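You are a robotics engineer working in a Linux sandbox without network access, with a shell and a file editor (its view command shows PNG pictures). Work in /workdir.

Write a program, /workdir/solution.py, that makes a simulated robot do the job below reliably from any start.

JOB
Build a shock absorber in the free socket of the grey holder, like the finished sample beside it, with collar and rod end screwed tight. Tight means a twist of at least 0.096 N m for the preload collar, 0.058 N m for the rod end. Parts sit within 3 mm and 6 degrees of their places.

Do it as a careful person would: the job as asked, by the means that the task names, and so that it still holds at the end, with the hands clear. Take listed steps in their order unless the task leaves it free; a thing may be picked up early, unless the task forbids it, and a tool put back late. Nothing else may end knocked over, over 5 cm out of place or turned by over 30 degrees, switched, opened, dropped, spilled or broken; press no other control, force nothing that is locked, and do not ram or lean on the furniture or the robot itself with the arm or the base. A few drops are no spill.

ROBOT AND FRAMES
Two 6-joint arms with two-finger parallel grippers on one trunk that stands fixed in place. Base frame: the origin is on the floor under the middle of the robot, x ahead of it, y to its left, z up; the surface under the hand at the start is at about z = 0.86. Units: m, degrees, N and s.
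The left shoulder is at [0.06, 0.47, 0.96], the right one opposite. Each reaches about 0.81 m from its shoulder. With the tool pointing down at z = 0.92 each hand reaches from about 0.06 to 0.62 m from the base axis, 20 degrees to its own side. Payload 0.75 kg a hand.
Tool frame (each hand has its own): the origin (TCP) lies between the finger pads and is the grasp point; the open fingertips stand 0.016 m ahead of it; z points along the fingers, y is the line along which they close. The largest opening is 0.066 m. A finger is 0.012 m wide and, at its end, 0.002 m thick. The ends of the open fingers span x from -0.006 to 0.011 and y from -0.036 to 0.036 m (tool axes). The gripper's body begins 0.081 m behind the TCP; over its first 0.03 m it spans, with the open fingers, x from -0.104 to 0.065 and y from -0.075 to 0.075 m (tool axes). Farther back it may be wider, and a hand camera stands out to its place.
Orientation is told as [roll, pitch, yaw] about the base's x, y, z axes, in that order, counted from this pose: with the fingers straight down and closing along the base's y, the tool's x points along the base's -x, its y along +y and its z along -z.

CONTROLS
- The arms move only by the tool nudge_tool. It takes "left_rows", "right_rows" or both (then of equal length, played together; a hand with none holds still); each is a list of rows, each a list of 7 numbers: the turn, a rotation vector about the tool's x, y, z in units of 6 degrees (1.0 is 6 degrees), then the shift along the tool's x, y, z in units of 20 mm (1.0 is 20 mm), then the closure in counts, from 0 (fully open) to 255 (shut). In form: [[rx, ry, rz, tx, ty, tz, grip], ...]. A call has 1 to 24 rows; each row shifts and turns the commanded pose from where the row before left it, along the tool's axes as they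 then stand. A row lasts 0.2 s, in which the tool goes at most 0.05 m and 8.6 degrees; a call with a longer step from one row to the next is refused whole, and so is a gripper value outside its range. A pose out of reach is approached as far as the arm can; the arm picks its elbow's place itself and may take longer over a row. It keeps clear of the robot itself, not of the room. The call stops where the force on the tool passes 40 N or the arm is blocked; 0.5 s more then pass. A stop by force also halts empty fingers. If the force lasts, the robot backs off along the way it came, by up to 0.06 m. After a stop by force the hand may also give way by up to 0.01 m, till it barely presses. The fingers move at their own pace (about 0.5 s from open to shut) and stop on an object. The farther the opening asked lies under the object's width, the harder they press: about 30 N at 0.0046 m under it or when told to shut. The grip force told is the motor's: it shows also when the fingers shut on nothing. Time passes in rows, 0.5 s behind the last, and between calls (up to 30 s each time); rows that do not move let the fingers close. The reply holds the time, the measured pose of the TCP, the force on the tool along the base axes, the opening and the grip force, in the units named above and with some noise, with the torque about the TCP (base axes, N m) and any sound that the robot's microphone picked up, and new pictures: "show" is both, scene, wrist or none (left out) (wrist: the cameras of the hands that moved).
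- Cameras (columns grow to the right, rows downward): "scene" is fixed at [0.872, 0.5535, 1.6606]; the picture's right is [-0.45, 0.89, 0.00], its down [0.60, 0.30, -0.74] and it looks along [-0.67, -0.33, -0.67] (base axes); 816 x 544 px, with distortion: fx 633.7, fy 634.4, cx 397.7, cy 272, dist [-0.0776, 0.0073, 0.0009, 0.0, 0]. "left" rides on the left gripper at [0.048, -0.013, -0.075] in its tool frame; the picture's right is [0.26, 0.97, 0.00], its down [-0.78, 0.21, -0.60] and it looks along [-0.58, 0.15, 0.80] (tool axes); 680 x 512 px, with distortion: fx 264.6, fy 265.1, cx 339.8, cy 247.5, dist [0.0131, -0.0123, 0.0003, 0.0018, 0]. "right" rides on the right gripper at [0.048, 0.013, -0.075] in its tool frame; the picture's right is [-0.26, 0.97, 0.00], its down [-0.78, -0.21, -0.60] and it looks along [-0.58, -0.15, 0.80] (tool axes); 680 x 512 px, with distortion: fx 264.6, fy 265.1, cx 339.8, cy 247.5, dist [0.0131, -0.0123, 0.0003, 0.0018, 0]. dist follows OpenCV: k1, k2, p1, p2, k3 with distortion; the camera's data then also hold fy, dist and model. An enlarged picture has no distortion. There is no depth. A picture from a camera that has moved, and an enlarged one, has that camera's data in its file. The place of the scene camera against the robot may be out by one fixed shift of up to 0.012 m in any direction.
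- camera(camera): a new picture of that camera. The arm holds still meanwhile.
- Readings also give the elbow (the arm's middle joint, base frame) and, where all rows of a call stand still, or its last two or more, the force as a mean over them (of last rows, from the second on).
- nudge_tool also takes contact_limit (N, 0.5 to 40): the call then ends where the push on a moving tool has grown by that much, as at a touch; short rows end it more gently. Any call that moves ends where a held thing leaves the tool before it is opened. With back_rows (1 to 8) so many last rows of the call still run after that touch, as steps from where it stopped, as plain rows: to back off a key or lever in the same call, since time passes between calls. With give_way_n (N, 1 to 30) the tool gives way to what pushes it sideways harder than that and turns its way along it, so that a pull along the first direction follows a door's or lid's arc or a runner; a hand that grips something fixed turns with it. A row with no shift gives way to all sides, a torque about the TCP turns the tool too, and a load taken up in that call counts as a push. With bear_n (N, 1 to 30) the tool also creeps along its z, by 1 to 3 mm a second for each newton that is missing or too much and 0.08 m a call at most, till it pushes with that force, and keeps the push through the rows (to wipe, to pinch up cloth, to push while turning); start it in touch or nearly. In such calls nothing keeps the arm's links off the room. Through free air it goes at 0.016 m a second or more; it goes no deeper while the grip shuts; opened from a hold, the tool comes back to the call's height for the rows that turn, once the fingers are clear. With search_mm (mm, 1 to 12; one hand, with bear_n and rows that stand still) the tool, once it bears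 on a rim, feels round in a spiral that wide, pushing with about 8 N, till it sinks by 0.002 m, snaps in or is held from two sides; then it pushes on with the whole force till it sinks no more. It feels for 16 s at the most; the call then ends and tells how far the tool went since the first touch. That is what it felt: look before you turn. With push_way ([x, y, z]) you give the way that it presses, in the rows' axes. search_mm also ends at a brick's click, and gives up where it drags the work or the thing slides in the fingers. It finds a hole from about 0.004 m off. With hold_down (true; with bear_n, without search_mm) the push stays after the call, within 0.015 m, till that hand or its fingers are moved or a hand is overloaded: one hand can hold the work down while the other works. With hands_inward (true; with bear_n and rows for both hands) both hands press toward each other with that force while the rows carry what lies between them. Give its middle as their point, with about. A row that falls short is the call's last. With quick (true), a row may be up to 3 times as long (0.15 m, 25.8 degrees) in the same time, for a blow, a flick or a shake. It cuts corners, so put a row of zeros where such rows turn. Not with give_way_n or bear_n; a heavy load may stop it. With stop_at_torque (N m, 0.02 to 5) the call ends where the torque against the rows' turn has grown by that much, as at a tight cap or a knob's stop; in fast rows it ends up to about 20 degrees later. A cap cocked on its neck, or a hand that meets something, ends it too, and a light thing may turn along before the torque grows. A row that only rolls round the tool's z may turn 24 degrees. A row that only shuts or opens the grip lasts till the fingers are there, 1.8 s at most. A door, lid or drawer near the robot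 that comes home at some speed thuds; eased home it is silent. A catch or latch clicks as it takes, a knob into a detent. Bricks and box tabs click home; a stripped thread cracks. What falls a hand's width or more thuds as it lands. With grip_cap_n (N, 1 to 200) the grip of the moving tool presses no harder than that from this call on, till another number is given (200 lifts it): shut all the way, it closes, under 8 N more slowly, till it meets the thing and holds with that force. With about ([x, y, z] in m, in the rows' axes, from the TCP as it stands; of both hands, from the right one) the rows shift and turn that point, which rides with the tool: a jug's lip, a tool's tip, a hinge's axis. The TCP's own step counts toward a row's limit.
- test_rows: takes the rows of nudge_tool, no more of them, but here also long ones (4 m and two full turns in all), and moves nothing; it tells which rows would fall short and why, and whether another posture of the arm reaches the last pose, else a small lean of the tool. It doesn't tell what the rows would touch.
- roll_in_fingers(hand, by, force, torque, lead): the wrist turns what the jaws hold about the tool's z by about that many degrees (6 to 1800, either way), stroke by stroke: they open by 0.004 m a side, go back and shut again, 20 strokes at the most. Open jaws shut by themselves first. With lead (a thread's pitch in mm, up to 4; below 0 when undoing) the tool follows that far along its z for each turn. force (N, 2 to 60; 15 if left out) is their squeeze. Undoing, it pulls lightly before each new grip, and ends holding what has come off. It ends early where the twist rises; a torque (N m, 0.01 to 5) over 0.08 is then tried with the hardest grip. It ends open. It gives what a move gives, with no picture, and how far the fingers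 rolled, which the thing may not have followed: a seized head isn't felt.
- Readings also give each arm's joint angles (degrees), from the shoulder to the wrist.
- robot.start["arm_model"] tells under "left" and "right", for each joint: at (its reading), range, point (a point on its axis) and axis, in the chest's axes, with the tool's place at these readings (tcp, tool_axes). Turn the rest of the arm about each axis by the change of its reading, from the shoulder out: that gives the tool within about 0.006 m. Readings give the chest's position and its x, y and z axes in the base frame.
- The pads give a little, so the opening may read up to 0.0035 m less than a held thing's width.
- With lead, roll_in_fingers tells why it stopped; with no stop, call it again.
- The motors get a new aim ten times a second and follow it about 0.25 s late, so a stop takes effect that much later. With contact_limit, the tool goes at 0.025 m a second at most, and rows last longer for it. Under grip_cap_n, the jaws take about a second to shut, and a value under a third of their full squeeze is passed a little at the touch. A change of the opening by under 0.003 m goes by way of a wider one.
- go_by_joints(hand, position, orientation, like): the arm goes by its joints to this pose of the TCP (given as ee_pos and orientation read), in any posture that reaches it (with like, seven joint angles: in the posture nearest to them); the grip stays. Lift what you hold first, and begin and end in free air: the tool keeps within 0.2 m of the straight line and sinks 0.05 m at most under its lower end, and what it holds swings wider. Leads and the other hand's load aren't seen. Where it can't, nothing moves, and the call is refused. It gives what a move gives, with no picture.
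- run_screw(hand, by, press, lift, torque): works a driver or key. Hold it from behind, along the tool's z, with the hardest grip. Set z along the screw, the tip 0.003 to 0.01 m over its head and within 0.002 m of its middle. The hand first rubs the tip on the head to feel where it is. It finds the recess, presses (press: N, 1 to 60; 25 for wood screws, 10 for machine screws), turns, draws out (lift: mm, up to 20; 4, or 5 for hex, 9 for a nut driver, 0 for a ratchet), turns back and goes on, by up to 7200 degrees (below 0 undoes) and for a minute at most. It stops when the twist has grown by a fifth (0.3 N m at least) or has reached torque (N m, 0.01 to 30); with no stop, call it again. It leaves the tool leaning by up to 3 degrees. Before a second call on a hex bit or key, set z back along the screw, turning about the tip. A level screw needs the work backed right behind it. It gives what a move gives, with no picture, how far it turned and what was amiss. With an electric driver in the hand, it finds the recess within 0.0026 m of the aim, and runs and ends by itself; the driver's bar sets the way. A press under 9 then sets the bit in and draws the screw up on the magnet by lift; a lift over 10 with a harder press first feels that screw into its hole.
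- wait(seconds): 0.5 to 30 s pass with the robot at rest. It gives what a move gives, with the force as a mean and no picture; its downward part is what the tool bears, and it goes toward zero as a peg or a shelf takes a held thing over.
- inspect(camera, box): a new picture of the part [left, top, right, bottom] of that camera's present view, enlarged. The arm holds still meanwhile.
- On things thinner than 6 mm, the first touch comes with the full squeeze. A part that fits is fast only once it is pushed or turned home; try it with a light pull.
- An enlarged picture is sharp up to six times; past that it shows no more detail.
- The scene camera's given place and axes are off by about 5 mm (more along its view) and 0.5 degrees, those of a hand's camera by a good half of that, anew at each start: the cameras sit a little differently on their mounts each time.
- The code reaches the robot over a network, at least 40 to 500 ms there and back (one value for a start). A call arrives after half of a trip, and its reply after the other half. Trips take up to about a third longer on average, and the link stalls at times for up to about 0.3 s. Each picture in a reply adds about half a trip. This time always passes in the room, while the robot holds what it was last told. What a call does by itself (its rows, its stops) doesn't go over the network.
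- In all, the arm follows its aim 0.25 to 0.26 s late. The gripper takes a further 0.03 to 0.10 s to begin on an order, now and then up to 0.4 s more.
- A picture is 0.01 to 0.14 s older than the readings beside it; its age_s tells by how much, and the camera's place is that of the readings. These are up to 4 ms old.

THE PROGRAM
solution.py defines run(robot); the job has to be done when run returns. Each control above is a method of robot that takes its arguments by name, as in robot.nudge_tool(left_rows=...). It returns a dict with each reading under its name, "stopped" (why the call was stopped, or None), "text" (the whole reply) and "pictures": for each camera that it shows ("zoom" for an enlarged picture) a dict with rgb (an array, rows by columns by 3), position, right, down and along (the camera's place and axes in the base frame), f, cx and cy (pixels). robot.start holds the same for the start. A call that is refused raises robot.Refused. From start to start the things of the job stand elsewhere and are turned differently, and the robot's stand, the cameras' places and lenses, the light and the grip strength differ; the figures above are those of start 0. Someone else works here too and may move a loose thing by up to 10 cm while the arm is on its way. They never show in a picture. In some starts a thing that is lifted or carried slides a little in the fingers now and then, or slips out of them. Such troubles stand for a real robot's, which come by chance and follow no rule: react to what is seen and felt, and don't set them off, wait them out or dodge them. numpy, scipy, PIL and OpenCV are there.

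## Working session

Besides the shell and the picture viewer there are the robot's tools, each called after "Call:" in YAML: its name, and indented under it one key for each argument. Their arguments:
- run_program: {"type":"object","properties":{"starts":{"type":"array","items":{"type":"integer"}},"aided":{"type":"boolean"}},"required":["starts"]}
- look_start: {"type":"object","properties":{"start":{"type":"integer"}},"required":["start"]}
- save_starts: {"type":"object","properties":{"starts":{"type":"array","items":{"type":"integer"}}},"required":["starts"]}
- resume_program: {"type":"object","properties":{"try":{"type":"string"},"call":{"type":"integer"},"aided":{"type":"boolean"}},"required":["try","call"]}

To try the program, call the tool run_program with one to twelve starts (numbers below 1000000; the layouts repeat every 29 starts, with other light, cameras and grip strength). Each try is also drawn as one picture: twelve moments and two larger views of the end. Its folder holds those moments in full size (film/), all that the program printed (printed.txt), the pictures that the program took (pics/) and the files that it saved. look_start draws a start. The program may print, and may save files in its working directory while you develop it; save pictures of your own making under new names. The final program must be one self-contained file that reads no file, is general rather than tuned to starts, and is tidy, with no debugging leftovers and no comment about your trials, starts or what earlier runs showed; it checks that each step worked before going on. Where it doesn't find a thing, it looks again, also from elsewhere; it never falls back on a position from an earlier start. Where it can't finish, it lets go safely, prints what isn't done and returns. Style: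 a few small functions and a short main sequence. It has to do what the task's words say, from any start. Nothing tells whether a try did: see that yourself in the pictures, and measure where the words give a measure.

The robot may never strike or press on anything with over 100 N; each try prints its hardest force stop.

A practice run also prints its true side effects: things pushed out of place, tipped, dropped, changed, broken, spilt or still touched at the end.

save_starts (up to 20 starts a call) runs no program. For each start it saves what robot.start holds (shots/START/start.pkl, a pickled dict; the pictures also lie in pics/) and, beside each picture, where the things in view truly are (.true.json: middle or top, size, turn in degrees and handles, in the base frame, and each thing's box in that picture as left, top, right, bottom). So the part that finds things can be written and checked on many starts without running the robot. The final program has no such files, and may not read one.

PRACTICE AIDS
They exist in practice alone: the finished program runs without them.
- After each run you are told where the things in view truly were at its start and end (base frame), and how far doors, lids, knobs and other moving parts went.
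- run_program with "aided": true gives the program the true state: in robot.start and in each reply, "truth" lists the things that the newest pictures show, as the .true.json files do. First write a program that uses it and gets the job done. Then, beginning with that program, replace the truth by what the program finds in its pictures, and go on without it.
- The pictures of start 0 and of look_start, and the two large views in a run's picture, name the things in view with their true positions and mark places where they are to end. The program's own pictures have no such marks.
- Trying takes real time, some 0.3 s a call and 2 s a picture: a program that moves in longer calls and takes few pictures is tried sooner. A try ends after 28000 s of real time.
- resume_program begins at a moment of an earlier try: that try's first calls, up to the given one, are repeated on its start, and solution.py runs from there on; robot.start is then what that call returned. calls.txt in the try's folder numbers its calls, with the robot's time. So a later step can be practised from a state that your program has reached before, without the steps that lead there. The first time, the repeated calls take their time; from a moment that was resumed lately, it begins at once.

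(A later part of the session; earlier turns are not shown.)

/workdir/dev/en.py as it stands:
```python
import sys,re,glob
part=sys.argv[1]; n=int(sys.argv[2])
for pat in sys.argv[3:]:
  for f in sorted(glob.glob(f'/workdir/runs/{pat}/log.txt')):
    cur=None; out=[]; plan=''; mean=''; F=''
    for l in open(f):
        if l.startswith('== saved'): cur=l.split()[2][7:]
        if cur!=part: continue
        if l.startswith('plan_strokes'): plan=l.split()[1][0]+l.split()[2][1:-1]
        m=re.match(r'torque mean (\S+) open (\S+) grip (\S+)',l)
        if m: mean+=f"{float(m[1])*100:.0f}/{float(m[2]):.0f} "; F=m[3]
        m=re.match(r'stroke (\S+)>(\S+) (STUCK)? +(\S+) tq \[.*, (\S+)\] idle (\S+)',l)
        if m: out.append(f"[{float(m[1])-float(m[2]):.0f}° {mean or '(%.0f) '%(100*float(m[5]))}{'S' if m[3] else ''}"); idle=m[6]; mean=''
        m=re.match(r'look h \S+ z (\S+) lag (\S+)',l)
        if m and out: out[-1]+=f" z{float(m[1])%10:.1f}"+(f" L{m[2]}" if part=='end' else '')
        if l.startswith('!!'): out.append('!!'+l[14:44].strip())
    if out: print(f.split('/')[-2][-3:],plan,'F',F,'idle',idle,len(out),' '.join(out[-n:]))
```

Call:
run_program:
  starts: [149,169,163,164,165,166,167,168,170,171,172,173]

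```text
start 149: the program ran to its end; ended at 992 s after 695 calls; force stops 0; side effects: none; picture: runs/030_start149/film.png
truly, at the start (base frame, m): shock body middle [0.425, 0.108, 0.925], turned -90.0 degrees; bump stop middle [0.362, 0.131, 0.866], turned 22.0 degrees; shock spring middle [0.391, -0.009, 0.892], turned -102.0 degrees; spring cup middle [0.424, -0.233, 0.867], turned -93.0 degrees; preload collar middle [0.433, -0.126, 0.865], turned 115.0 degrees; rod end middle [0.466, -0.248, 0.873], turned -176.0 degrees; finished shock absorber middle [0.475, -0.052, 0.936], turned -90.0 degrees; oil bottle cap middle [0.585, -0.132, 0.954], turned -112.0 degrees; oil bottle cap middle [0.568, -0.068, 0.954], turned -65.0 degrees; shock stand middle [0.58, 0.16, 0.877], turned -90.0 degrees; felt dauber middle [0.552, -0.253, 0.895], turned -90.0 degrees; shock oil bottle middle [0.585, -0.132, 0.909], turned -112.0 degrees; shock oil bottle middle [0.568, -0.068, 0.909], turned -65.0 degrees; shock absorber middle [0.568, 0.263, 0.867], turned 0.0 degrees; pinion gear middle [0.563, 0.028, 0.865], turned -90.0 degrees; pinion gear middle [0.547, -0.011, 0.865], turned -40.0 degrees
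truly, at the end (base frame, m): shock body middle [0.475, 0.02, 0.927], turned -92.0 degrees; bump stop middle [0.475, 0.02, 0.952], turned 34.0 degrees; shock spring middle [0.475, 0.021, 0.935], turned -93.0 degrees; spring cup middle [0.475, 0.02, 0.971], turned -81.0 degrees; preload collar middle [0.475, 0.02, 0.898], turned 91.0 degrees; rod end middle [0.475, 0.02, 0.991], turned -17.0 degrees; body clip middle [0.358, 0.554, 0.964], turned -43.0 degrees; body clip middle [0.355, 0.55, 0.947], turned -43.0 degrees; body clip middle [0.413, 0.507, 0.958], turned -43.0 degrees; body clip middle [0.408, 0.505, 0.946], turned -43.0 degrees; left rear wheel middle [0.345, 0.601, 0.91], turned to -0.0 degrees (shut 0.0, open 360.0); right rear wheel middle [0.455, 0.499, 0.91], turned to -0.0 degrees (shut 0.0, open 360.0); spur gear middle [0.461, 0.562, 0.925], turned to -0.0 degrees (shut 0.0, open 360.0); run-in motor middle [0.527, 0.436, 0.897], turned -43.0 degrees; car battery middle [0.483, 0.622, 0.902], turned -43.0 degrees; battery connector middle [0.596, 0.553, 0.924], turned -74.0 degrees
truly, parts that move: left rear wheel turns from 0 (shut) to 360 (open) degrees: -0 at the start, -0 to -0 on the way, -0 at the end; right rear wheel turns from 0 (shut) to 360 (open) degrees: -0 at the start, -0 to -0 on the way, -0 at the end; spur gear turns from 0 (shut) to 360 (open) degrees: -0 at the start, -0 to -0 on the way, -0 at the end; run-in motor switch slides from 0 (shut) to 8 (open) mm: 0 at the start, 0 to 0 on the way, 0 at the end; speed dial turns from 0 (shut) to 180 (open) degrees: 0 at the start, 0 to 0 on the way, 0 at the end
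The shock absorber is built, with collar and rod end tight.

start 169: the program ran to its end; ended at 1265 s after 753 calls; force stops 0; side effects: none; picture: runs/030_start169/film.png
truly, at the start (base frame, m): shock body middle [0.475, 0.108, 0.925], turned -90.0 degrees; bump stop middle [0.437, 0.251, 0.866], turned -149.0 degrees; shock spring middle [0.365, -0.077, 0.892], turned 27.0 degrees; spring cup middle [0.468, -0.101, 0.867], turned -67.0 degrees; preload collar middle [0.372, -0.178, 0.865], turned -142.0 degrees; rod end middle [0.442, -0.188, 0.873], turned 7.0 degrees; finished shock absorber middle [0.525, -0.052, 0.936], turned -90.0 degrees; oil bottle cap middle [0.618, -0.068, 0.954], turned -65.0 degrees; oil bottle cap middle [0.635, -0.132, 0.954], turned -112.0 degrees; felt dauber middle [0.602, -0.253, 0.895], turned -90.0 degrees; shock oil bottle middle [0.618, -0.068, 0.909], turned -65.0 degrees; shock oil bottle middle [0.635, -0.132, 0.909], turned -112.0 degrees; pinion gear middle [0.597, -0.011, 0.865], turned -40.0 degrees; pinion gear middle [0.613, 0.028, 0.865], turned -90.0 degrees; shock stand middle [0.63, 0.16, 0.877], turned -90.0 degrees; tin of tyre dressing middle [0.62, -0.3, 0.864], turned -90.0 degrees
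truly, at the end (base frame, m): shock body middle [0.525, 0.02, 0.927], turned -93.0 degrees; bump stop middle [0.525, 0.02, 0.952], turned 166.0 degrees; shock spring middle [0.525, 0.02, 0.935], turned 34.0 degrees; spring cup middle [0.525, 0.02, 0.971], turned -94.0 degrees; preload collar middle [0.525, 0.02, 0.898], turned 137.0 degrees; rod end middle [0.525, 0.02, 0.991], turned 124.0 degrees; left rear wheel middle [0.395, 0.601, 0.91], turned to -0.0 degrees (shut 0.0, open 360.0); right rear wheel middle [0.505, 0.5, 0.91], turned to -0.0 degrees (shut 0.0, open 360.0); motor spindle middle [0.52, 0.486, 0.91], turned to 0.1 degrees (shut 0.0, open 360.0); run-in motor switch middle [0.59, 0.418, 0.935], slid to 0.0 (shut 0.0, open 0.008); run-in motor middle [0.577, 0.436, 0.897], turned -43.0 degrees; speed dial middle [0.61, 0.399, 0.938], turned to 0.0 degrees (shut 0.0, open 180.0); car battery middle [0.533, 0.622, 0.902], turned -43.0 degrees; battery lead middle [0.594, 0.554, 0.918]; battery lead middle [0.603, 0.566, 0.916]
truly, parts that move: left rear wheel turns from 0 (shut) to 360 (open) degrees: -0 at the start, -0 to -0 on the way, -0 at the end; right rear wheel turns from 0 (shut) to 360 (open) degrees: -0 at the start, -0 to -0 on the way, -0 at the end; motor spindle turns from 0 (shut) to 360 (open) degrees: 0.1 at the start, 0.1 to 0.1 on the way, 0.1 at the end; run-in motor switch slides from 0 (shut) to 8 (open) mm: 0 at the start, 0 to 0 on the way, 0 at the end; speed dial turns from 0 (shut) to 180 (open) degrees: 0 at the start, 0 to 0 on the way, 0 at the end
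trouble: the bump stop is not where it was seen
The shock absorber is built, with collar and rod end tight.

start 163: the program ran to its end; ended at 949 s after 646 calls; force stops 0; side effects: none; picture: runs/030_start163/film.png
truly, at the start (base frame, m): shock body middle [0.375, 0.108, 0.925], turned -90.0 degrees; bump stop middle [0.272, 0.001, 0.866], turned 54.0 degrees; shock spring middle [0.274, -0.149, 0.892], turned 87.0 degrees; spring cup middle [0.418, 0.153, 0.867], turned 171.0 degrees; preload collar middle [0.341, -0.01, 0.865], turned -85.0 degrees; rod end middle [0.356, -0.159, 0.873], turned -62.0 degrees; finished shock absorber middle [0.425, -0.052, 0.936], turned -90.0 degrees; oil bottle cap middle [0.518, -0.068, 0.954], turned -65.0 degrees; oil bottle cap middle [0.535, -0.132, 0.954], turned -112.0 degrees; shock oil bottle middle [0.518, -0.068, 0.909], turned -65.0 degrees; shock oil bottle middle [0.535, -0.132, 0.909], turned -112.0 degrees; pinion gear middle [0.497, -0.011, 0.865], turned -40.0 degrees; felt dauber middle [0.502, -0.253, 0.895], turned -90.0 degrees; shock stand middle [0.53, 0.16, 0.877], turned -90.0 degrees; pinion gear middle [0.513, 0.028, 0.865], turned -90.0 degrees; pinion gear middle [0.536, -0.022, 0.865], turned 10.0 degrees
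truly, at the end (base frame, m): shock body middle [0.425, 0.02, 0.927], turned -92.0 degrees; bump stop middle [0.425, 0.02, 0.952], turned 76.0 degrees; shock spring middle [0.425, 0.02, 0.935], turned 105.0 degrees; spring cup middle [0.425, 0.02, 0.971], turned -132.0 degrees; preload collar middle [0.425, 0.02, 0.898], turned -102.0 degrees; rod end middle [0.425, 0.02, 0.991], turned 106.0 degrees; body clip middle [0.308, 0.554, 0.964], turned -43.0 degrees; body clip middle [0.362, 0.507, 0.958], turned -43.0 degrees; body clip middle [0.358, 0.505, 0.946], turned -43.0 degrees; body clip middle [0.305, 0.55, 0.947], turned -43.0 degrees; right rear wheel middle [0.405, 0.5, 0.91], turned to -0.0 degrees (shut 0.0, open 360.0); motor spindle middle [0.42, 0.486, 0.91], turned to 0.1 degrees (shut 0.0, open 360.0); left rear wheel middle [0.295, 0.601, 0.91], turned to -0.0 degrees (shut 0.0, open 360.0); run-in motor switch middle [0.49, 0.418, 0.935], slid to 0.0 (shut 0.0, open 0.008); speed dial middle [0.51, 0.399, 0.938], turned to 0.0 degrees (shut 0.0, open 180.0); run-in motor middle [0.477, 0.436, 0.897], turned -43.0 degrees
truly, parts that move: right rear wheel turns from 0 (shut) to 360 (open) degrees: -0 at the start, -0 to -0 on the way, -0 at the end; motor spindle turns from 0 (shut) to 360 (open) degrees: 0.1 at the start, 0.1 to 0.1 on the way, 0.1 at the end; left rear wheel turns from 0 (shut) to 360 (open) degrees: -0 at the start, -0 to -0 on the way, -0 at the end; run-in motor switch slides from 0 (shut) to 8 (open) mm: 0 at the start, 0 to 0 on the way, 0 at the end; speed dial turns from 0 (shut) to 180 (open) degrees: 0 at the start, 0 to 0 on the way, 0 at the end
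The shock absorber is built, with collar and rod end tight.

start 164: the program ran to its end; ended at 976 s after 654 calls; force stops 0; side effects: none; picture: runs/030_start164/film.png
truly, at the start (base frame, m): shock body middle [0.425, 0.108, 0.925], turned -90.0 degrees; bump stop middle [0.413, -0.183, 0.866], turned -144.0 degrees; shock spring middle [0.367, -0.018, 0.892], turned 93.0 degrees; spring cup middle [0.406, 0.19, 0.867], turned -39.0 degrees; preload collar middle [0.343, -0.106, 0.865], turned 90.0 degrees; rod end middle [0.303, -0.139, 0.873], turned 38.0 degrees; finished shock absorber middle [0.475, -0.052, 0.936], turned -90.0 degrees; oil bottle cap middle [0.568, -0.068, 0.954], turned -65.0 degrees; oil bottle cap middle [0.585, -0.132, 0.954], turned -112.0 degrees; pinion gear middle [0.547, -0.011, 0.865], turned -40.0 degrees; pinion gear middle [0.563, 0.028, 0.865], turned -90.0 degrees; shock oil bottle middle [0.568, -0.068, 0.909], turned -65.0 degrees; shock stand middle [0.58, 0.16, 0.877], turned -90.0 degrees; shock oil bottle middle [0.585, -0.132, 0.909], turned -112.0 degrees; felt dauber middle [0.552, -0.253, 0.895], turned -90.0 degrees; pinion gear middle [0.586, -0.022, 0.865], turned 10.0 degrees
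truly, at the end (base frame, m): shock body middle [0.475, 0.02, 0.927], turned -93.0 degrees; bump stop middle [0.475, 0.02, 0.952], turned -133.0 degrees; shock spring middle [0.475, 0.019, 0.935], turned 98.0 degrees; spring cup middle [0.475, 0.02, 0.971], turned -70.0 degrees; preload collar middle [0.475, 0.02, 0.898], turned 94.0 degrees; rod end middle [0.475, 0.02, 0.991], turned -128.0 degrees; body clip middle [0.355, 0.55, 0.947], turned -43.0 degrees; left rear wheel middle [0.345, 0.601, 0.91], turned to -0.0 degrees (shut 0.0, open 360.0); run-in motor switch middle [0.54, 0.418, 0.935], slid to 0.0 (shut 0.0, open 0.008); run-in motor middle [0.527, 0.436, 0.897], turned -43.0 degrees; car battery middle [0.483, 0.622, 0.902], turned -43.0 degrees; battery lead middle [0.544, 0.554, 0.918]; battery lead middle [0.553, 0.566, 0.916]; felt dauber middle [0.552, -0.253, 0.895], turned -90.0 degrees; battery connector middle [0.596, 0.553, 0.924], turned -74.0 degrees; tin of tyre dressing middle [0.57, -0.3, 0.864], turned -90.0 degrees
truly, parts that move: left rear wheel turns from 0 (shut) to 360 (open) degrees: -0 at the start, -0 to -0 on the way, -0 at the end; run-in motor switch slides from 0 (shut) to 8 (open) mm: 0 at the start, 0 to 0 on the way, 0 at the end; right rear wheel turns from 0 (shut) to 360 (open) degrees: -0 at the start, -0 to -0 on the way, -0 at the end; motor spindle turns from 0 (shut) to 360 (open) degrees: 0.1 at the start, 0.1 to 0.1 on the way, 0.1 at the end
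The shock absorber is built, with collar and rod end tight.

start 165: the program ran to its end; ended at 966 s after 630 calls; force stops 0; side effects: none; picture: runs/030_start165/film.png
truly, at the start (base frame, m): shock body middle [0.425, 0.058, 0.925], turned -90.0 degrees; bump stop middle [0.512, -0.152, 0.866], turned 71.0 degrees; shock spring middle [0.431, 0.172, 0.892], turned 77.0 degrees; spring cup middle [0.411, -0.012, 0.867], turned 110.0 degrees; preload collar middle [0.36, -0.074, 0.865], turned 40.0 degrees; rod end middle [0.407, -0.092, 0.873], turned -135.0 degrees; finished shock absorber middle [0.475, -0.102, 0.936], turned -90.0 degrees; body clip middle [0.413, 0.457, 0.958], turned -43.0 degrees; oil bottle cap middle [0.568, -0.118, 0.954], turned -65.0 degrees; run-in motor switch middle [0.54, 0.368, 0.935], slid to 0.0 (shut 0.0, open 0.008); speed dial middle [0.56, 0.349, 0.938], turned to 0.0 degrees (shut 0.0, open 180.0); shock oil bottle middle [0.568, -0.118, 0.909], turned -65.0 degrees; shock absorber middle [0.568, 0.213, 0.867], turned 0.0 degrees; oil bottle cap middle [0.585, -0.182, 0.954], turned -112.0 degrees; pinion gear middle [0.547, -0.061, 0.865], turned -40.0 degrees; right rear wheel middle [0.455, 0.449, 0.91], turned to -0.0 degrees (shut 0.0, open 360.0)
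truly, at the end (base frame, m): shock body middle [0.475, -0.03, 0.927], turned -93.0 degrees; bump stop middle [0.475, -0.03, 0.952], turned 36.0 degrees; shock spring middle [0.474, -0.03, 0.935], turned 45.0 degrees; spring cup middle [0.475, -0.03, 0.971], turned 49.0 degrees; preload collar middle [0.475, -0.03, 0.898], turned 47.0 degrees; rod end middle [0.475, -0.03, 0.991], turned 32.0 degrees; body clip middle [0.413, 0.457, 0.958], turned -43.0 degrees; left rear wheel middle [0.345, 0.551, 0.91], turned to -0.0 degrees (shut 0.0, open 360.0); right rear wheel middle [0.455, 0.449, 0.91], turned to -0.0 degrees (shut 0.0, open 360.0); spur gear middle [0.461, 0.512, 0.925], turned to -0.0 degrees (shut 0.0, open 360.0); run-in motor switch middle [0.54, 0.368, 0.935], slid to 0.0 (shut 0.0, open 0.008); car battery middle [0.483, 0.572, 0.902], turned -43.0 degrees; run-in motor middle [0.527, 0.386, 0.897], turned -43.0 degrees; speed dial middle [0.56, 0.349, 0.938], turned to 0.0 degrees (shut 0.0, open 180.0); battery lead middle [0.544, 0.504, 0.918]; battery lead middle [0.553, 0.515, 0.916]
truly, parts that move: run-in motor switch slides from 0 (shut) to 8 (open) mm: 0 at the start, 0 to 0 on the way, 0 at the end; speed dial turns from 0 (shut) to 180 (open) degrees: 0 at the start, 0 to 0 on the way, 0 at the end; right rear wheel turns from 0 (shut) to 360 (open) degrees: -0 at the start, -0 to -0 on the way, -0 at the end; left rear wheel turns from 0 (shut) to 360 (open) degrees: -0 at the start, -0 to -0 on the way, -0 at the end; spur gear turns from 0 (shut) to 360 (open) degrees: -0 at the start, -0 to -0 on the way, -0 at the end; motor spindle turns from 0 (shut) to 360 (open) degrees: 0.1 at the start, 0.1 to 0.1 on the way, 0.1 at the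 end
The shock absorber is built, with collar and rod end tight.

start 166: the program ran to its end; ended at 1023 s after 657 calls; force stops 0; side effects: none; picture: runs/030_start166/film.png
truly, at the start (base frame, m): shock body middle [0.375, 0.008, 0.925], turned -90.0 degrees; bump stop middle [0.288, -0.229, 0.866], turned 126.0 degrees; shock spring middle [0.423, -0.245, 0.892], turned 15.0 degrees; spring cup middle [0.356, -0.165, 0.867], turned 118.0 degrees; preload collar middle [0.287, -0.064, 0.865], turned -21.0 degrees; rod end middle [0.383, -0.267, 0.873], turned -91.0 degrees; finished shock absorber middle [0.425, -0.152, 0.936], turned -90.0 degrees; shock stand middle [0.53, 0.06, 0.877], turned -90.0 degrees; oil bottle cap middle [0.518, -0.168, 0.954], turned -65.0 degrees; pinion gear middle [0.513, -0.072, 0.865], turned -90.0 degrees; oil bottle cap middle [0.535, -0.232, 0.954], turned -112.0 degrees; pinion gear middle [0.497, -0.111, 0.865], turned -40.0 degrees; shock absorber middle [0.518, 0.163, 0.867], turned 0.0 degrees; shock oil bottle middle [0.518, -0.168, 0.909], turned -65.0 degrees; shock oil bottle middle [0.535, -0.232, 0.909], turned -112.0 degrees; shock absorber middle [0.557, 0.163, 0.867], turned 12.0 degrees
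truly, at the end (base frame, m): shock body middle [0.425, -0.08, 0.927], turned -92.0 degrees; bump stop middle [0.425, -0.08, 0.952], turned 105.0 degrees; shock spring middle [0.425, -0.08, 0.935], turned -32.0 degrees; spring cup middle [0.425, -0.08, 0.971], turned 101.0 degrees; preload collar middle [0.425, -0.08, 0.898], turned -9.0 degrees; rod end middle [0.425, -0.08, 0.991], turned 104.0 degrees; body clip middle [0.308, 0.454, 0.964], turned -43.0 degrees; body clip middle [0.305, 0.45, 0.947], turned -43.0 degrees; body clip middle [0.362, 0.407, 0.958], turned -43.0 degrees; body clip middle [0.358, 0.405, 0.946], turned -43.0 degrees; left rear wheel middle [0.295, 0.501, 0.91], turned to -0.0 degrees (shut 0.0, open 360.0); spur gear middle [0.411, 0.462, 0.925], turned to -0.0 degrees (shut 0.0, open 360.0); right rear wheel middle [0.405, 0.4, 0.91], turned to -0.0 degrees (shut 0.0, open 360.0); motor spindle middle [0.42, 0.386, 0.91], turned to 0.1 degrees (shut 0.0, open 360.0); car battery middle [0.433, 0.522, 0.902], turned -43.0 degrees; run-in motor switch middle [0.49, 0.318, 0.935], slid to 0.0 (shut 0.0, open 0.008)
truly, parts that move: left rear wheel turns from 0 (shut) to 360 (open) degrees: -0 at the start, -0 to -0 on the way, -0 at the end; spur gear turns from 0 (shut) to 360 (open) degrees: -0 at the start, -0 to -0 on the way, -0 at the end; right rear wheel turns from 0 (shut) to 360 (open) degrees: -0 at the start, -0 to -0 on the way, -0 at the end; motor spindle turns from 0 (shut) to 360 (open) degrees: 0.1 at the start, 0.1 to 0.1 on the way, 0.1 at the end; run-in motor switch slides from 0 (shut) to 8 (open) mm: 0 at the start, 0 to 0 on the way, 0 at the end
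trouble: the preload collar is not where it was seen
The shock absorber is built, with collar and rod end tight.

start 167: the program ran to its end; ended at 1244 s after 732 calls; force stops 0; side effects: none; picture: runs/030_start167/film.png
truly, at the start (base frame, m): shock body middle [0.475, -0.042, 0.925], turned -90.0 degrees; bump stop middle [0.389, 0.083, 0.866], turned 141.0 degrees; shock spring middle [0.429, -0.118, 0.892], turned -42.0 degrees; spring cup middle [0.379, -0.14, 0.867], turned -180.0 degrees; preload collar middle [0.382, -0.056, 0.865], turned 155.0 degrees; rod end middle [0.471, -0.163, 0.873], turned -31.0 degrees; finished shock absorber middle [0.525, -0.202, 0.936], turned -90.0 degrees; body clip middle [0.462, 0.357, 0.958], turned -43.0 degrees; oil bottle cap middle [0.618, -0.218, 0.954], turned -65.0 degrees; shock absorber middle [0.618, 0.113, 0.867], turned 0.0 degrees; shock stand middle [0.63, 0.01, 0.877], turned -90.0 degrees; oil bottle cap middle [0.635, -0.282, 0.954], turned -112.0 degrees; run-in motor switch middle [0.59, 0.268, 0.935], slid to 0.0 (shut 0.0, open 0.008); speed dial middle [0.61, 0.249, 0.938], turned to 0.0 degrees (shut 0.0, open 180.0); shock oil bottle middle [0.618, -0.218, 0.909], turned -65.0 degrees; right rear wheel middle [0.505, 0.349, 0.91], turned to -0.0 degrees (shut 0.0, open 360.0)
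truly, at the end (base frame, m): shock body middle [0.525, -0.13, 0.927], turned -92.0 degrees; bump stop middle [0.525, -0.13, 0.952], turned 80.0 degrees; shock spring middle [0.525, -0.13, 0.935], turned -100.0 degrees; spring cup middle [0.525, -0.13, 0.971], turned 133.0 degrees; preload collar middle [0.525, -0.13, 0.898], turned 92.0 degrees; rod end middle [0.525, -0.13, 0.991], turned 177.0 degrees; left rear wheel middle [0.395, 0.451, 0.91], turned to -0.0 degrees (shut 0.0, open 360.0); body clip middle [0.462, 0.357, 0.958], turned -43.0 degrees; spur gear middle [0.511, 0.412, 0.925], turned to -0.0 degrees (shut 0.0, open 360.0); right rear wheel middle [0.505, 0.349, 0.91], turned to -0.0 degrees (shut 0.0, open 360.0); car battery middle [0.533, 0.472, 0.902], turned -43.0 degrees; finished shock absorber middle [0.525, -0.202, 0.936], turned -90.0 degrees; battery lead middle [0.594, 0.404, 0.918]; model car middle [0.55, 0.513, 0.95], turned -43.0 degrees; battery lead middle [0.603, 0.415, 0.916]; run-in motor switch middle [0.59, 0.268, 0.935], slid to 0.0 (shut 0.0, open 0.008)
truly, parts that move: run-in motor switch slides from 0 (shut) to 8 (open) mm: 0 at the start, 0 to 0 on the way, 0 at the end; speed dial turns from 0 (shut) to 180 (open) degrees: 0 at the start, 0 to 0 on the way, 0 at the end; right rear wheel turns from 0 (shut) to 360 (open) degrees: -0 at the start, -0 to -0 on the way, -0 at the end; left rear wheel turns from 0 (shut) to 360 (open) degrees: -0 at the start, -0 to -0 on the way, -0 at the end; spur gear turns from 0 (shut) to 360 (open) degrees: -0 at the start, -0 to -0 on the way, -0 at the end; motor spindle turns from 0 (shut) to 360 (open) degrees: 0.1 at the start, 0.1 to 0.1 on the way, 0.1 at the end
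The shock absorber is built, with collar and rod end tight.

start 168: the program ran to its end; ended at 1101 s after 712 calls; force stops 0; side effects: none; picture: runs/030_start168/film.png
truly, at the start (base frame, m): shock body middle [0.375, 0.058, 0.925], turned -90.0 degrees; bump stop middle [0.372, 0.135, 0.866], turned -36.0 degrees; shock spring middle [0.269, -0.084, 0.892], turned -139.0 degrees; spring cup middle [0.292, 0.019, 0.867], turned -146.0 degrees; preload collar middle [0.33, -0.078, 0.865], turned -112.0 degrees; rod end middle [0.464, -0.208, 0.873], turned 78.0 degrees; finished shock absorber middle [0.425, -0.102, 0.936], turned -90.0 degrees; oil bottle cap middle [0.535, -0.182, 0.954], turned -112.0 degrees; oil bottle cap middle [0.518, -0.118, 0.954], turned -65.0 degrees; felt dauber middle [0.502, -0.303, 0.895], turned -90.0 degrees; shock oil bottle middle [0.535, -0.182, 0.909], turned -112.0 degrees; shock oil bottle middle [0.518, -0.118, 0.909], turned -65.0 degrees; tin of tyre dressing middle [0.52, -0.35, 0.864], turned -90.0 degrees; block of solder cups middle [0.568, -0.242, 0.872], turned -76.0 degrees; pinion gear middle [0.497, -0.061, 0.865], turned -40.0 degrees; pinion gear middle [0.513, -0.022, 0.865], turned -90.0 degrees
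truly, at the end (base frame, m): shock body middle [0.425, -0.03, 0.927], turned -91.0 degrees; bump stop middle [0.425, -0.03, 0.952], turned -32.0 degrees; shock spring middle [0.426, -0.03, 0.935], turned -130.0 degrees; spring cup middle [0.425, -0.03, 0.971], turned -147.0 degrees; preload collar middle [0.425, -0.03, 0.898], turned -104.0 degrees; rod end middle [0.425, -0.03, 0.991], turned -19.0 degrees; body clip middle [0.362, 0.457, 0.958], turned -43.0 degrees; body clip middle [0.358, 0.455, 0.946], turned -43.0 degrees; right rear wheel middle [0.405, 0.45, 0.91], turned to -0.0 degrees (shut 0.0, open 360.0); spur gear middle [0.411, 0.512, 0.925], turned to -0.0 degrees (shut 0.0, open 360.0); motor spindle middle [0.42, 0.436, 0.91], turned to 0.1 degrees (shut 0.0, open 360.0); speed dial middle [0.51, 0.349, 0.938], turned to 0.0 degrees (shut 0.0, open 180.0); run-in motor middle [0.477, 0.386, 0.897], turned -43.0 degrees; car battery middle [0.433, 0.572, 0.902], turned -43.0 degrees; car lead middle [0.45, 0.652, 0.937]; felt dauber middle [0.502, -0.303, 0.895], turned -90.0 degrees
truly, parts that move: right rear wheel turns from 0 (shut) to 360 (open) degrees: -0 at the start, -0 to -0 on the way, -0 at the end; spur gear turns from 0 (shut) to 360 (open) degrees: -0 at the start, -0 to -0 on the way, -0 at the end; motor spindle turns from 0 (shut) to 360 (open) degrees: 0.1 at the start, 0.1 to 0.1 on the way, 0.1 at the end; speed dial turns from 0 (shut) to 180 (open) degrees: 0 at the start, 0 to 0 on the way, 0 at the end; run-in motor switch slides from 0 (shut) to 8 (open) mm: 0 at the start, 0 to 0 on the way, 0 at the end
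trouble: the preload collar is not where it was seen
The shock absorber is built, with collar and rod end tight.

start 170: the program ran to its end; ended at 956 s after 644 calls; force stops 0; side effects: none; picture: runs/030_start170/film.png
truly, at the start (base frame, m): shock body middle [0.425, 0.108, 0.925], turned -90.0 degrees; bump stop middle [0.321, 0.058, 0.866], turned -161.0 degrees; shock spring middle [0.345, 0.223, 0.892], turned 17.0 degrees; spring cup middle [0.498, 0.128, 0.867], turned -72.0 degrees; preload collar middle [0.383, -0.056, 0.865], turned 136.0 degrees; rod end middle [0.399, -0.108, 0.873], turned -169.0 degrees; finished shock absorber middle [0.475, -0.052, 0.936], turned -90.0 degrees; oil bottle cap middle [0.568, -0.068, 0.954], turned -65.0 degrees; oil bottle cap middle [0.585, -0.132, 0.954], turned -112.0 degrees; shock oil bottle middle [0.568, -0.068, 0.909], turned -65.0 degrees; pinion gear middle [0.547, -0.011, 0.865], turned -40.0 degrees; shock stand middle [0.58, 0.16, 0.877], turned -90.0 degrees; shock oil bottle middle [0.585, -0.132, 0.909], turned -112.0 degrees; shock absorber middle [0.568, 0.263, 0.867], turned 0.0 degrees; pinion gear middle [0.563, 0.028, 0.865], turned -90.0 degrees; pinion gear middle [0.586, -0.022, 0.865], turned 10.0 degrees
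truly, at the end (base frame, m): shock body middle [0.475, 0.02, 0.927], turned -92.0 degrees; bump stop middle [0.475, 0.02, 0.952], turned -143.0 degrees; shock spring middle [0.475, 0.021, 0.935], turned -7.0 degrees; spring cup middle [0.475, 0.02, 0.971], turned -115.0 degrees; preload collar middle [0.475, 0.02, 0.898], turned 153.0 degrees; rod end middle [0.475, 0.02, 0.991], turned -23.0 degrees; body clip middle [0.358, 0.554, 0.964], turned -43.0 degrees; body clip middle [0.355, 0.55, 0.947], turned -43.0 degrees; body clip middle [0.412, 0.507, 0.958], turned -43.0 degrees; body clip middle [0.408, 0.505, 0.946], turned -43.0 degrees; left rear wheel middle [0.345, 0.601, 0.91], turned to -0.0 degrees (shut 0.0, open 360.0); right rear wheel middle [0.455, 0.5, 0.91], turned to -0.0 degrees (shut 0.0, open 360.0); spur gear middle [0.461, 0.562, 0.925], turned to -0.0 degrees (shut 0.0, open 360.0); run-in motor switch middle [0.54, 0.418, 0.935], slid to 0.0 (shut 0.0, open 0.008); speed dial middle [0.56, 0.399, 0.938], turned to 0.0 degrees (shut 0.0, open 180.0); run-in motor middle [0.527, 0.436, 0.897], turned -43.0 degrees
truly, parts that move: left rear wheel turns from 0 (shut) to 360 (open) degrees: -0 at the start, -0 to -0 on the way, -0 at the end; right rear wheel turns from 0 (shut) to 360 (open) degrees: -0 at the start, -0 to -0 on the way, -0 at the end; spur gear turns from 0 (shut) to 360 (open) degrees: -0 at the start, -0 to -0 on the way, -0 at the end; run-in motor switch slides from 0 (shut) to 8 (open) mm: 0 at the start, 0 to 0 on the way, 0 at the end; speed dial turns from 0 (shut) to 180 (open) degrees: 0 at the start, 0 to 0 on the way, 0 at the end
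The shock absorber is built, with collar and rod end tight.

start 171: the program ran to its end; ended at 1089 s after 659 calls; force stops 0; side effects: none; picture: runs/030_start171/film.png
truly, at the start (base frame, m): shock body middle [0.375, 0.058, 0.925], turned -90.0 degrees; bump stop middle [0.267, 0.096, 0.866], turned 75.0 degrees; shock spring middle [0.254, -0.086, 0.892], turned -46.0 degrees; spring cup middle [0.311, -0.106, 0.867], turned 18.0 degrees; preload collar middle [0.317, -0.003, 0.865], turned -35.0 degrees; rod end middle [0.426, -0.173, 0.873], turned -173.0 degrees; finished shock absorber middle [0.425, -0.102, 0.936], turned -90.0 degrees; oil bottle cap middle [0.518, -0.118, 0.954], turned -65.0 degrees; oil bottle cap middle [0.535, -0.182, 0.954], turned -112.0 degrees; shock oil bottle middle [0.518, -0.118, 0.909], turned -65.0 degrees; pinion gear middle [0.497, -0.061, 0.865], turned -40.0 degrees; shock oil bottle middle [0.535, -0.182, 0.909], turned -112.0 degrees; shock stand middle [0.53, 0.11, 0.877], turned -90.0 degrees; shock absorber middle [0.518, 0.213, 0.867], turned 0.0 degrees; pinion gear middle [0.513, -0.022, 0.865], turned -90.0 degrees; pinion gear middle [0.536, -0.072, 0.865], turned 10.0 degrees
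truly, at the end (base frame, m): shock body middle [0.425, -0.03, 0.927], turned -92.0 degrees; bump stop middle [0.425, -0.03, 0.952], turned 90.0 degrees; shock spring middle [0.426, -0.03, 0.935], turned -36.0 degrees; spring cup middle [0.425, -0.03, 0.971], turned 6.0 degrees; preload collar middle [0.425, -0.03, 0.898], turned -49.0 degrees; rod end middle [0.425, -0.03, 0.991], turned -61.0 degrees; body clip middle [0.308, 0.504, 0.964], turned -43.0 degrees; body clip middle [0.305, 0.5, 0.947], turned -43.0 degrees; body clip middle [0.362, 0.457, 0.958], turned -43.0 degrees; body clip middle [0.358, 0.455, 0.946], turned -43.0 degrees; left rear wheel middle [0.295, 0.551, 0.91], turned to -0.0 degrees (shut 0.0, open 360.0); right rear wheel middle [0.405, 0.45, 0.91], turned to -0.0 degrees (shut 0.0, open 360.0); spur gear middle [0.411, 0.512, 0.925], turned to -0.0 degrees (shut 0.0, open 360.0); motor spindle middle [0.42, 0.436, 0.91], turned to 0.1 degrees (shut 0.0, open 360.0); run-in motor switch middle [0.49, 0.368, 0.935], slid to 0.0 (shut 0.0, open 0.008); car battery middle [0.433, 0.572, 0.902], turned -43.0 degrees
truly, parts that move: left rear wheel turns from 0 (shut) to 360 (open) degrees: -0 at the start, -0 to -0 on the way, -0 at the end; right rear wheel turns from 0 (shut) to 360 (open) degrees: -0 at the start, -0 to -0 on the way, -0 at the end; spur gear turns from 0 (shut) to 360 (open) degrees: -0 at the start, -0 to -0 on the way, -0 at the end; motor spindle turns from 0 (shut) to 360 (open) degrees: 0.1 at the start, 0.1 to 0.1 on the way, 0.1 at the end; run-in motor switch slides from 0 (shut) to 8 (open) mm: 0 at the start, 0 to 0 on the way, 0 at the end; speed dial turns from 0 (shut) to 180 (open) degrees: 0 at the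 start, 0 to 0 on the way, 0 at the end
trouble: the spring cup is not where it was seen
The shock absorber is built, with collar and rod end tight.

start 172: the program ran to its end; ended at 913 s after 651 calls; force stops 0; side effects: none; picture: runs/030_start172/film.png
truly, at the start (base frame, m): shock body middle [0.425, 0.108, 0.925], turned -90.0 degrees; bump stop middle [0.502, 0.108, 0.866], turned -103.0 degrees; shock spring middle [0.369, -0.065, 0.892], turned 129.0 degrees; spring cup middle [0.442, -0.149, 0.867], turned -72.0 degrees; preload collar middle [0.365, 0.083, 0.865], turned -106.0 degrees; rod end middle [0.347, -0.002, 0.873], turned 162.0 degrees; finished shock absorber middle [0.475, -0.052, 0.936], turned -90.0 degrees; oil bottle cap middle [0.568, -0.068, 0.954], turned -65.0 degrees; shock stand middle [0.58, 0.16, 0.877], turned -90.0 degrees; oil bottle cap middle [0.585, -0.132, 0.954], turned -112.0 degrees; shock absorber middle [0.568, 0.263, 0.867], turned 0.0 degrees; shock oil bottle middle [0.568, -0.068, 0.909], turned -65.0 degrees; pinion gear middle [0.547, -0.011, 0.865], turned -40.0 degrees; pinion gear middle [0.563, 0.028, 0.865], turned -90.0 degrees; shock oil bottle middle [0.585, -0.132, 0.909], turned -112.0 degrees; speed dial middle [0.56, 0.399, 0.938], turned to 0.0 degrees (shut 0.0, open 180.0)
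truly, at the end (base frame, m): shock body middle [0.475, 0.02, 0.927], turned -91.0 degrees; bump stop middle [0.475, 0.02, 0.952], turned -102.0 degrees; shock spring middle [0.475, 0.021, 0.935], turned 140.0 degrees; spring cup middle [0.475, 0.02, 0.971], turned -142.0 degrees; preload collar middle [0.475, 0.02, 0.898], turned -134.0 degrees; rod end middle [0.475, 0.02, 0.991], turned 27.0 degrees; body clip middle [0.358, 0.554, 0.964], turned -43.0 degrees; body clip middle [0.355, 0.55, 0.947], turned -43.0 degrees; left rear wheel middle [0.345, 0.601, 0.91], turned to -0.0 degrees (shut 0.0, open 360.0); right rear wheel middle [0.455, 0.499, 0.91], turned to -0.0 degrees (shut 0.0, open 360.0); speed dial middle [0.56, 0.399, 0.938], turned to 0.0 degrees (shut 0.0, open 180.0); run-in motor middle [0.527, 0.436, 0.897], turned -43.0 degrees; car battery middle [0.483, 0.622, 0.902], turned -43.0 degrees; battery lead middle [0.544, 0.554, 0.918]; battery lead middle [0.553, 0.565, 0.916]; felt dauber middle [0.552, -0.253, 0.895], turned -90.0 degrees
truly, parts that move: speed dial turns from 0 (shut) to 180 (open) degrees: 0 at the start, 0 to 0 on the way, 0 at the end; left rear wheel turns from 0 (shut) to 360 (open) degrees: -0 at the start, -0 to -0 on the way, -0 at the end; right rear wheel turns from 0 (shut) to 360 (open) degrees: -0 at the start, -0 to -0 on the way, -0 at the end; motor spindle turns from 0 (shut) to 360 (open) degrees: 0.1 at the start, 0.1 to 0.1 on the way, 0.1 at the end; run-in motor switch slides from 0 (shut) to 8 (open) mm: 0 at the start, 0 to 0 on the way, 0 at the end
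The shock absorber is built, with collar and rod end tight.

start 173: the program ran to its end; ended at 1205 s after 759 calls; force stops 0; side effects: none; picture: runs/030_start173/film.png
truly, at the start (base frame, m): shock body middle [0.425, 0.008, 0.925], turned -90.0 degrees; bump stop middle [0.493, 0.033, 0.866], turned 15.0 degrees; shock spring middle [0.349, -0.017, 0.892], turned -135.0 degrees; spring cup middle [0.508, -0.279, 0.867], turned -155.0 degrees; preload collar middle [0.321, -0.154, 0.865], turned 132.0 degrees; rod end middle [0.378, -0.1, 0.873], turned -34.0 degrees; finished shock absorber middle [0.475, -0.152, 0.936], turned -90.0 degrees; oil bottle cap middle [0.568, -0.168, 0.954], turned -65.0 degrees; oil bottle cap middle [0.585, -0.232, 0.954], turned -112.0 degrees; shock oil bottle middle [0.568, -0.168, 0.909], turned -65.0 degrees; shock oil bottle middle [0.585, -0.232, 0.909], turned -112.0 degrees; felt dauber middle [0.552, -0.353, 0.895], turned -90.0 degrees; pinion gear middle [0.547, -0.111, 0.865], turned -40.0 degrees; pinion gear middle [0.586, -0.122, 0.865], turned 10.0 degrees; pinion gear middle [0.563, -0.072, 0.865], turned -90.0 degrees; block of solder cups middle [0.618, -0.292, 0.872], turned -76.0 degrees
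truly, at the end (base frame, m): shock body middle [0.475, -0.08, 0.927], turned -93.0 degrees; bump stop middle [0.475, -0.08, 0.952], turned 23.0 degrees; shock spring middle [0.475, -0.08, 0.935], turned 147.0 degrees; spring cup middle [0.475, -0.08, 0.971], turned -180.0 degrees; preload collar middle [0.475, -0.08, 0.898], turned 131.0 degrees; rod end middle [0.475, -0.08, 0.991], turned 174.0 degrees; body clip middle [0.358, 0.454, 0.964], turned -43.0 degrees; body clip middle [0.355, 0.45, 0.947], turned -43.0 degrees; left rear wheel middle [0.345, 0.501, 0.91], turned to -0.0 degrees (shut 0.0, open 360.0); spur gear middle [0.461, 0.462, 0.925], turned to -0.0 degrees (shut 0.0, open 360.0); right rear wheel middle [0.455, 0.4, 0.91], turned to -0.0 degrees (shut 0.0, open 360.0); car battery middle [0.483, 0.522, 0.902], turned -43.0 degrees; battery lead middle [0.544, 0.454, 0.918]; run-in motor switch middle [0.54, 0.318, 0.935], slid to 0.0 (shut 0.0, open 0.008); battery lead middle [0.553, 0.466, 0.916]; run-in motor middle [0.527, 0.336, 0.897], turned -43.0 degrees
truly, parts that move: left rear wheel turns from 0 (shut) to 360 (open) degrees: -0 at the start, -0 to -0 on the way, -0 at the end; spur gear turns from 0 (shut) to 360 (open) degrees: -0 at the start, -0 to -0 on the way, -0 at the end; right rear wheel turns from 0 (shut) to 360 (open) degrees: -0 at the start, -0 to -0 on the way, -0 at the end; run-in motor switch slides from 0 (shut) to 8 (open) mm: 0 at the start, 0 to 0 on the way, 0 at the end; speed dial turns from 0 (shut) to 180 (open) degrees: 0 at the start, 0 to 0 on the way, 0 at the end; motor spindle turns from 0 (shut) to 360 (open) degrees: 0.1 at the start, 0.1 to 0.1 on the way, 0.1 at the end
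The shock absorber is built, with collar and rod end tight.
```

```bash
cd /workdir; cp -r src dev/src_030; python3 dev/en.py end 6 '030_*'; echo; python3 dev/en.py collar 5 '030_*'; grep -h FINGERS runs/030_*/log.txt | awk '{printf "%s ",$4}'; echo; grep -il "crack" runs/030*/log.txt; grep -h ">>" runs/030_*/log.txt | cut -c1-200 | sed 's/>> [0-9]* //' | sort | uniq -c | sort -rn | head
```

```text
149 l35 F 32.7 idle -0.02 30 [59° 2/6 8/6  z9.0 L4 [33° 4/6  z9.1 L3 [33° 9/12  z8.6 L5 [33° 12/12 S z8.7 L4 [33° 19/12 S z8.8 L9 [33° 21/7 S z9.1 L12
163 l35 F 32.8 idle -0.04 30 [90° 5/6  z9.3 L0 [33° 4/12  z8.6 L1 [33° 6/12  z8.7 L1 [33° 14/6 S z9.1 L6 [33° 15/6 S z9.2 L14 [33° 9/6 S z9.2 L4
164 l35 F 33.1 idle -0.02 30 [91° 3/12 5/12  z8.4 L0 [33° 5/6  z8.8 L3 [33° 6/6  z9.0 L3 [30° 14/6 S z9.0 L3 [33° 17/12 S z8.6 L7 [33° 12/14 S z8.5 L22
165 r35 F 33.3 idle -0.01 28 [90° (-0)  [90° (-7)  z8.7 L0 [90° (3)  [90° 3/12 1/12 10/12 S z8.6 L4 [33° 10/6 S z9.0 L3 [33° 13/6 S z8.4 L5
166 r35 F 33.1 idle -0.00 31 [33° (4)  z9.1 L1 [33° 3/6  z8.9 L1 [33° 11/6 S z8.6 L2 [33° 9/12  z8.3 L4 [33° 12/12 S z8.4 L5 [33° 16/12 S z8.6 L9
167 r35 F 21.2 idle 0.02 29 [90° (2)  z8.8 L2 [92° 2/12 7/12  z8.4 L4 [33° 10/6  z8.8 L4 [33° 12/7 S z8.4 L6 [33° 15/7 S z8.9 L6 [33° (4)  z8.6 L35
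168 r35 F 22.9 idle -0.03 30 [62° 3/6 4/6  z9.0 L3 [33° 5/6  z8.9 L10 [33° 4/13  z8.5 L6 [33° (-2)  z8.9 L34 [33° 1/14  z8.6 L29 [33° (-4)  z8.8 L34
169 l50 F 32.5 idle -0.10 36 [33° -0/6  z8.6 L2 [33° (-2)  z8.7 L3 [33° (-11)  z8.7 L3 [33° 10/12 S z8.6 L5 [33° 12/6 S z8.8 L3 [33° 18/6 S z8.8 L2
170 l40 F 33.1 idle -0.03 30 [60° 2/6 5/6  z8.6 L10 [33° -1/6  z8.9 L3 [33° 4/12  z8.5 L3 [33° 10/12 S z8.5 L4 [33° 16/12 S z8.5 L9 [33° 22/6 S z8.8 L8
171 r35 F 33.3 idle -0.02 30 [93° (2)  [60° 6/6 6/6  z8.4 L3 [33° 12/6 S z8.8 L3 [33° 12/12  z8.4 L5 [33° 14/13 S z8.6 L23 [33° 20/12 S z8.3 L8
172 l35 F 24.6 idle -0.03 30 [60° 7/6  z9.4 L4 [33° 8/6 S z9.5 L3 [33° 6/12  z8.8 L4 [33° 7/13  z8.8 L6 [33° 8/13 S z8.7 L34 [33° 14/13 S z8.7 L32
173 r35 F 22.9 idle -0.01 29 [90° (-2)  z9.0 L-0 [90° 3/12  [30° 20/6 S z9.0 L2 [33° 4/6  z9.0 L3 [32° 18/7 S z9.0 L4 [33° (1)  z8.7 L34

149 l30 F 33.2 idle -0.01 18 [95° (1)  [95° (3)  z4.4 [32° 19/28 S z4.3 [32° 28/27 S z4.4 [32° 25/28 S z4.4
163 l35 F 33.2 idle -0.04 16 [105° (5)  z4.9 [105° (4)  [105° 26/29 S z4.5 [35° 22/28 S z4.3 [35° 32/28 S z4.3
164 l35 F 33.2 idle -0.02 17 [105° (-3)  [105° (-1)  [35° 19/28 S z4.3 [35° 23/28 S z4.2 [35° 25/28 S z4.5
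165 l40 F 33.1 idle -0.05 17 [100° (0)  [100° (-8)  [67° 18/28 S z4.4 [33° 13/28 S z4.4 [33° 15/28 S z4.3
166 l45 F 32.7 idle -0.05 18 [100° (-11)  [100° (-2)  [67° 12/29 S z4.4 [33° 18/29 S z4.3 [33° 18/29 S z4.4
167 r30 F 21.2 idle -0.01 45 [35° (6)  [35° (-3)  z4.4 [35° 15/29 S z4.3 [35° 26/29 S z4.2 [35° 23/29 S z4.3
168 l35 F 23.5 idle -0.03 19 [105° 5/29 10/29  z4.4 [70° 10/29 14/29 S z4.5 [70° 8/29 12/29 S z4.5 [105° 10/29 6/16  [70° 9/29 15/29 S z4.4
169 l45 F 33.0 idle -0.06 16 [105° (-4)  z4.8 [105° (-10)  [105° 36/29 S z4.5 [35° 22/28 S z4.4 [35° 21/28 S z4.4
170 l35 F 33.1 idle -0.03 16 [105° (-4)  z5.0 [105° (-7)  [70° 13/28 S z4.4 [35° 20/28 S z4.3 [35° 43/28 S z4.4
171 l35 F 32.7 idle -0.03 16 [105° (-9)  z5.0 [105° 9/28  z4.6 [105° 38/28 S z4.3 [35° 15/28 S z4.2 [35° 13/28 S z4.2
172 l35 F 25.1 idle -0.03 16 [105° (1)  z4.9 [105° (0)  [105° 13/28 15/29 S z4.3 [35° 16/28 S z4.6 [35° 13/28 S z4.7
173 l45 F 22.7 idle -0.02 23 [53° 10/29 S z4.5 [80° 8/29 8/29  [80° 11/28  z4.4 [80° 9/29 15/28 S z4.2 [80° 9/29 19/28 S z4.2
0.55 0.67 0.67 0.66 0.67 0.67 0.67 0.43 0.36 0.32 0.27 0.24 0.20 0.21 0.20 0.47 0.43 0.34 0.41 0.66 0.66 0.66 0.66 0.67 0.67 0.66 0.29 0.29 0.28 0.21 0.49 0.47 0.47 0.46 0.67 0.66 0.66 0.66 0.67 0.67 0.66 0.46 0.29 0.32 0.28 0.51 0.41 0.43 0.44 0.72 0.72 0.72 0.72 0.72 0.72 0.73 0.41 0.33 0.36 0.31 0.46 0.46 0.46 0.46 0.46 0.69 0.69 0.69 0.69 0.69 0.69 0.69 0.27 0.28 0.34 0.49 0.42 0.42 0.71 0.71 0.71 0.71 0.71 0.71 0.71 0.34 0.48 0.32 0.30 0.34 0.55 0.44 0.44 0.69 0.69 0.69 0.69 0.69 0.69 0.69 0.46 0.45 0.47 0.30 0.29 0.46 0.36 0.39 0.43 0.66 0.66 0.65 0.65 0.66 0.66 0.65 0.41 0.32 0.35 0.27 0.35 0.40 0.40 0.69 0.69 0.69 0.69 0.69 0.69 0.41 0.39 0.33 0.32 0.36 0.26 0.42 0.44 0.43 0.40 0.42 0.46 0.46 0.68 0.68 0.68 0.68 0.68 0.41 0.45 0.32 0.46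 0.46 0.46 0.35 0.41 0.41 0.67 0.68 0.67 0.67 0.67 0.47 0.49 0.36 0.36 0.51 0.50 0.73 0.73 0.73 0.73 0.73 0.73 0.49 0.44 0.35 0.33 0.29 0.33 0.29 0.50 0.43 0.41 0.41 0.70 0.70 0.70 0.70 0.70 0.43 0.45 0.30 0.37 0.33 0.41 0.43 0.43 0.44 0.44 0.44 0.56 0.56 0.56 0.56 0.57 0.56 0.56 0.45 0.33 0.36 0.48 0.48 0.44 0.41 0.44 0.67 0.66 0.67 0.66 0.67 0.67 0.66 0.39 0.32 0.27 0.71 0.72 0.72 0.71 0.71 0.71 0.47 0.33 0.29 0.23 0.24 0.19 0.20 0.28 0.20 0.38 0.31 0.34 0.67 0.67 0.67 0.67 0.67 0.67 0.67 0.40 0.29 0.25 0.28 0.26 0.51 0.49 0.48 0.47 0.47 0.75 0.73 0.74 0.74 0.73 0.73 0.73 0.34 0.34 0.37 0.41 0.41 0.42 0.64 0.64 0.64 0.64 0.64 0.64 0.42 0.31 0.31 0.25 0.25 0.26 0.43 0.45 0.45 0.66 0.66 0.66 0.67 0.67 0.66 0.31 0.31 0.35 0.32 0.33 0.31 0.46 0.47 0.45 0.39 0.40 0.42 0.41 0.66 0.65 0.64 0.65 0.64 0.65 0.27 0.31 0.35 0.46 0.46 0.46 0.45 0.43 0.46 0.44 0.70 0.70 0.70 0.71 0.70 0.70 0.70 0.41 0.41 0.44 0.44 0.69 0.69 0.69 0.69 0.69 0.69 0.69 0.34 0.27 0.41 0.26 0.48 0.47 0.45 0.70 0.70 0.70 0.70 0.70 0.70 0.70 0.30 0.26 0.30 0.44 0.29 0.43 0.43 0.42 0.45 0.46 0.73 0.73 0.73 0.73 0.73 0.73 0.72 0.31 0.31 0.30 
```

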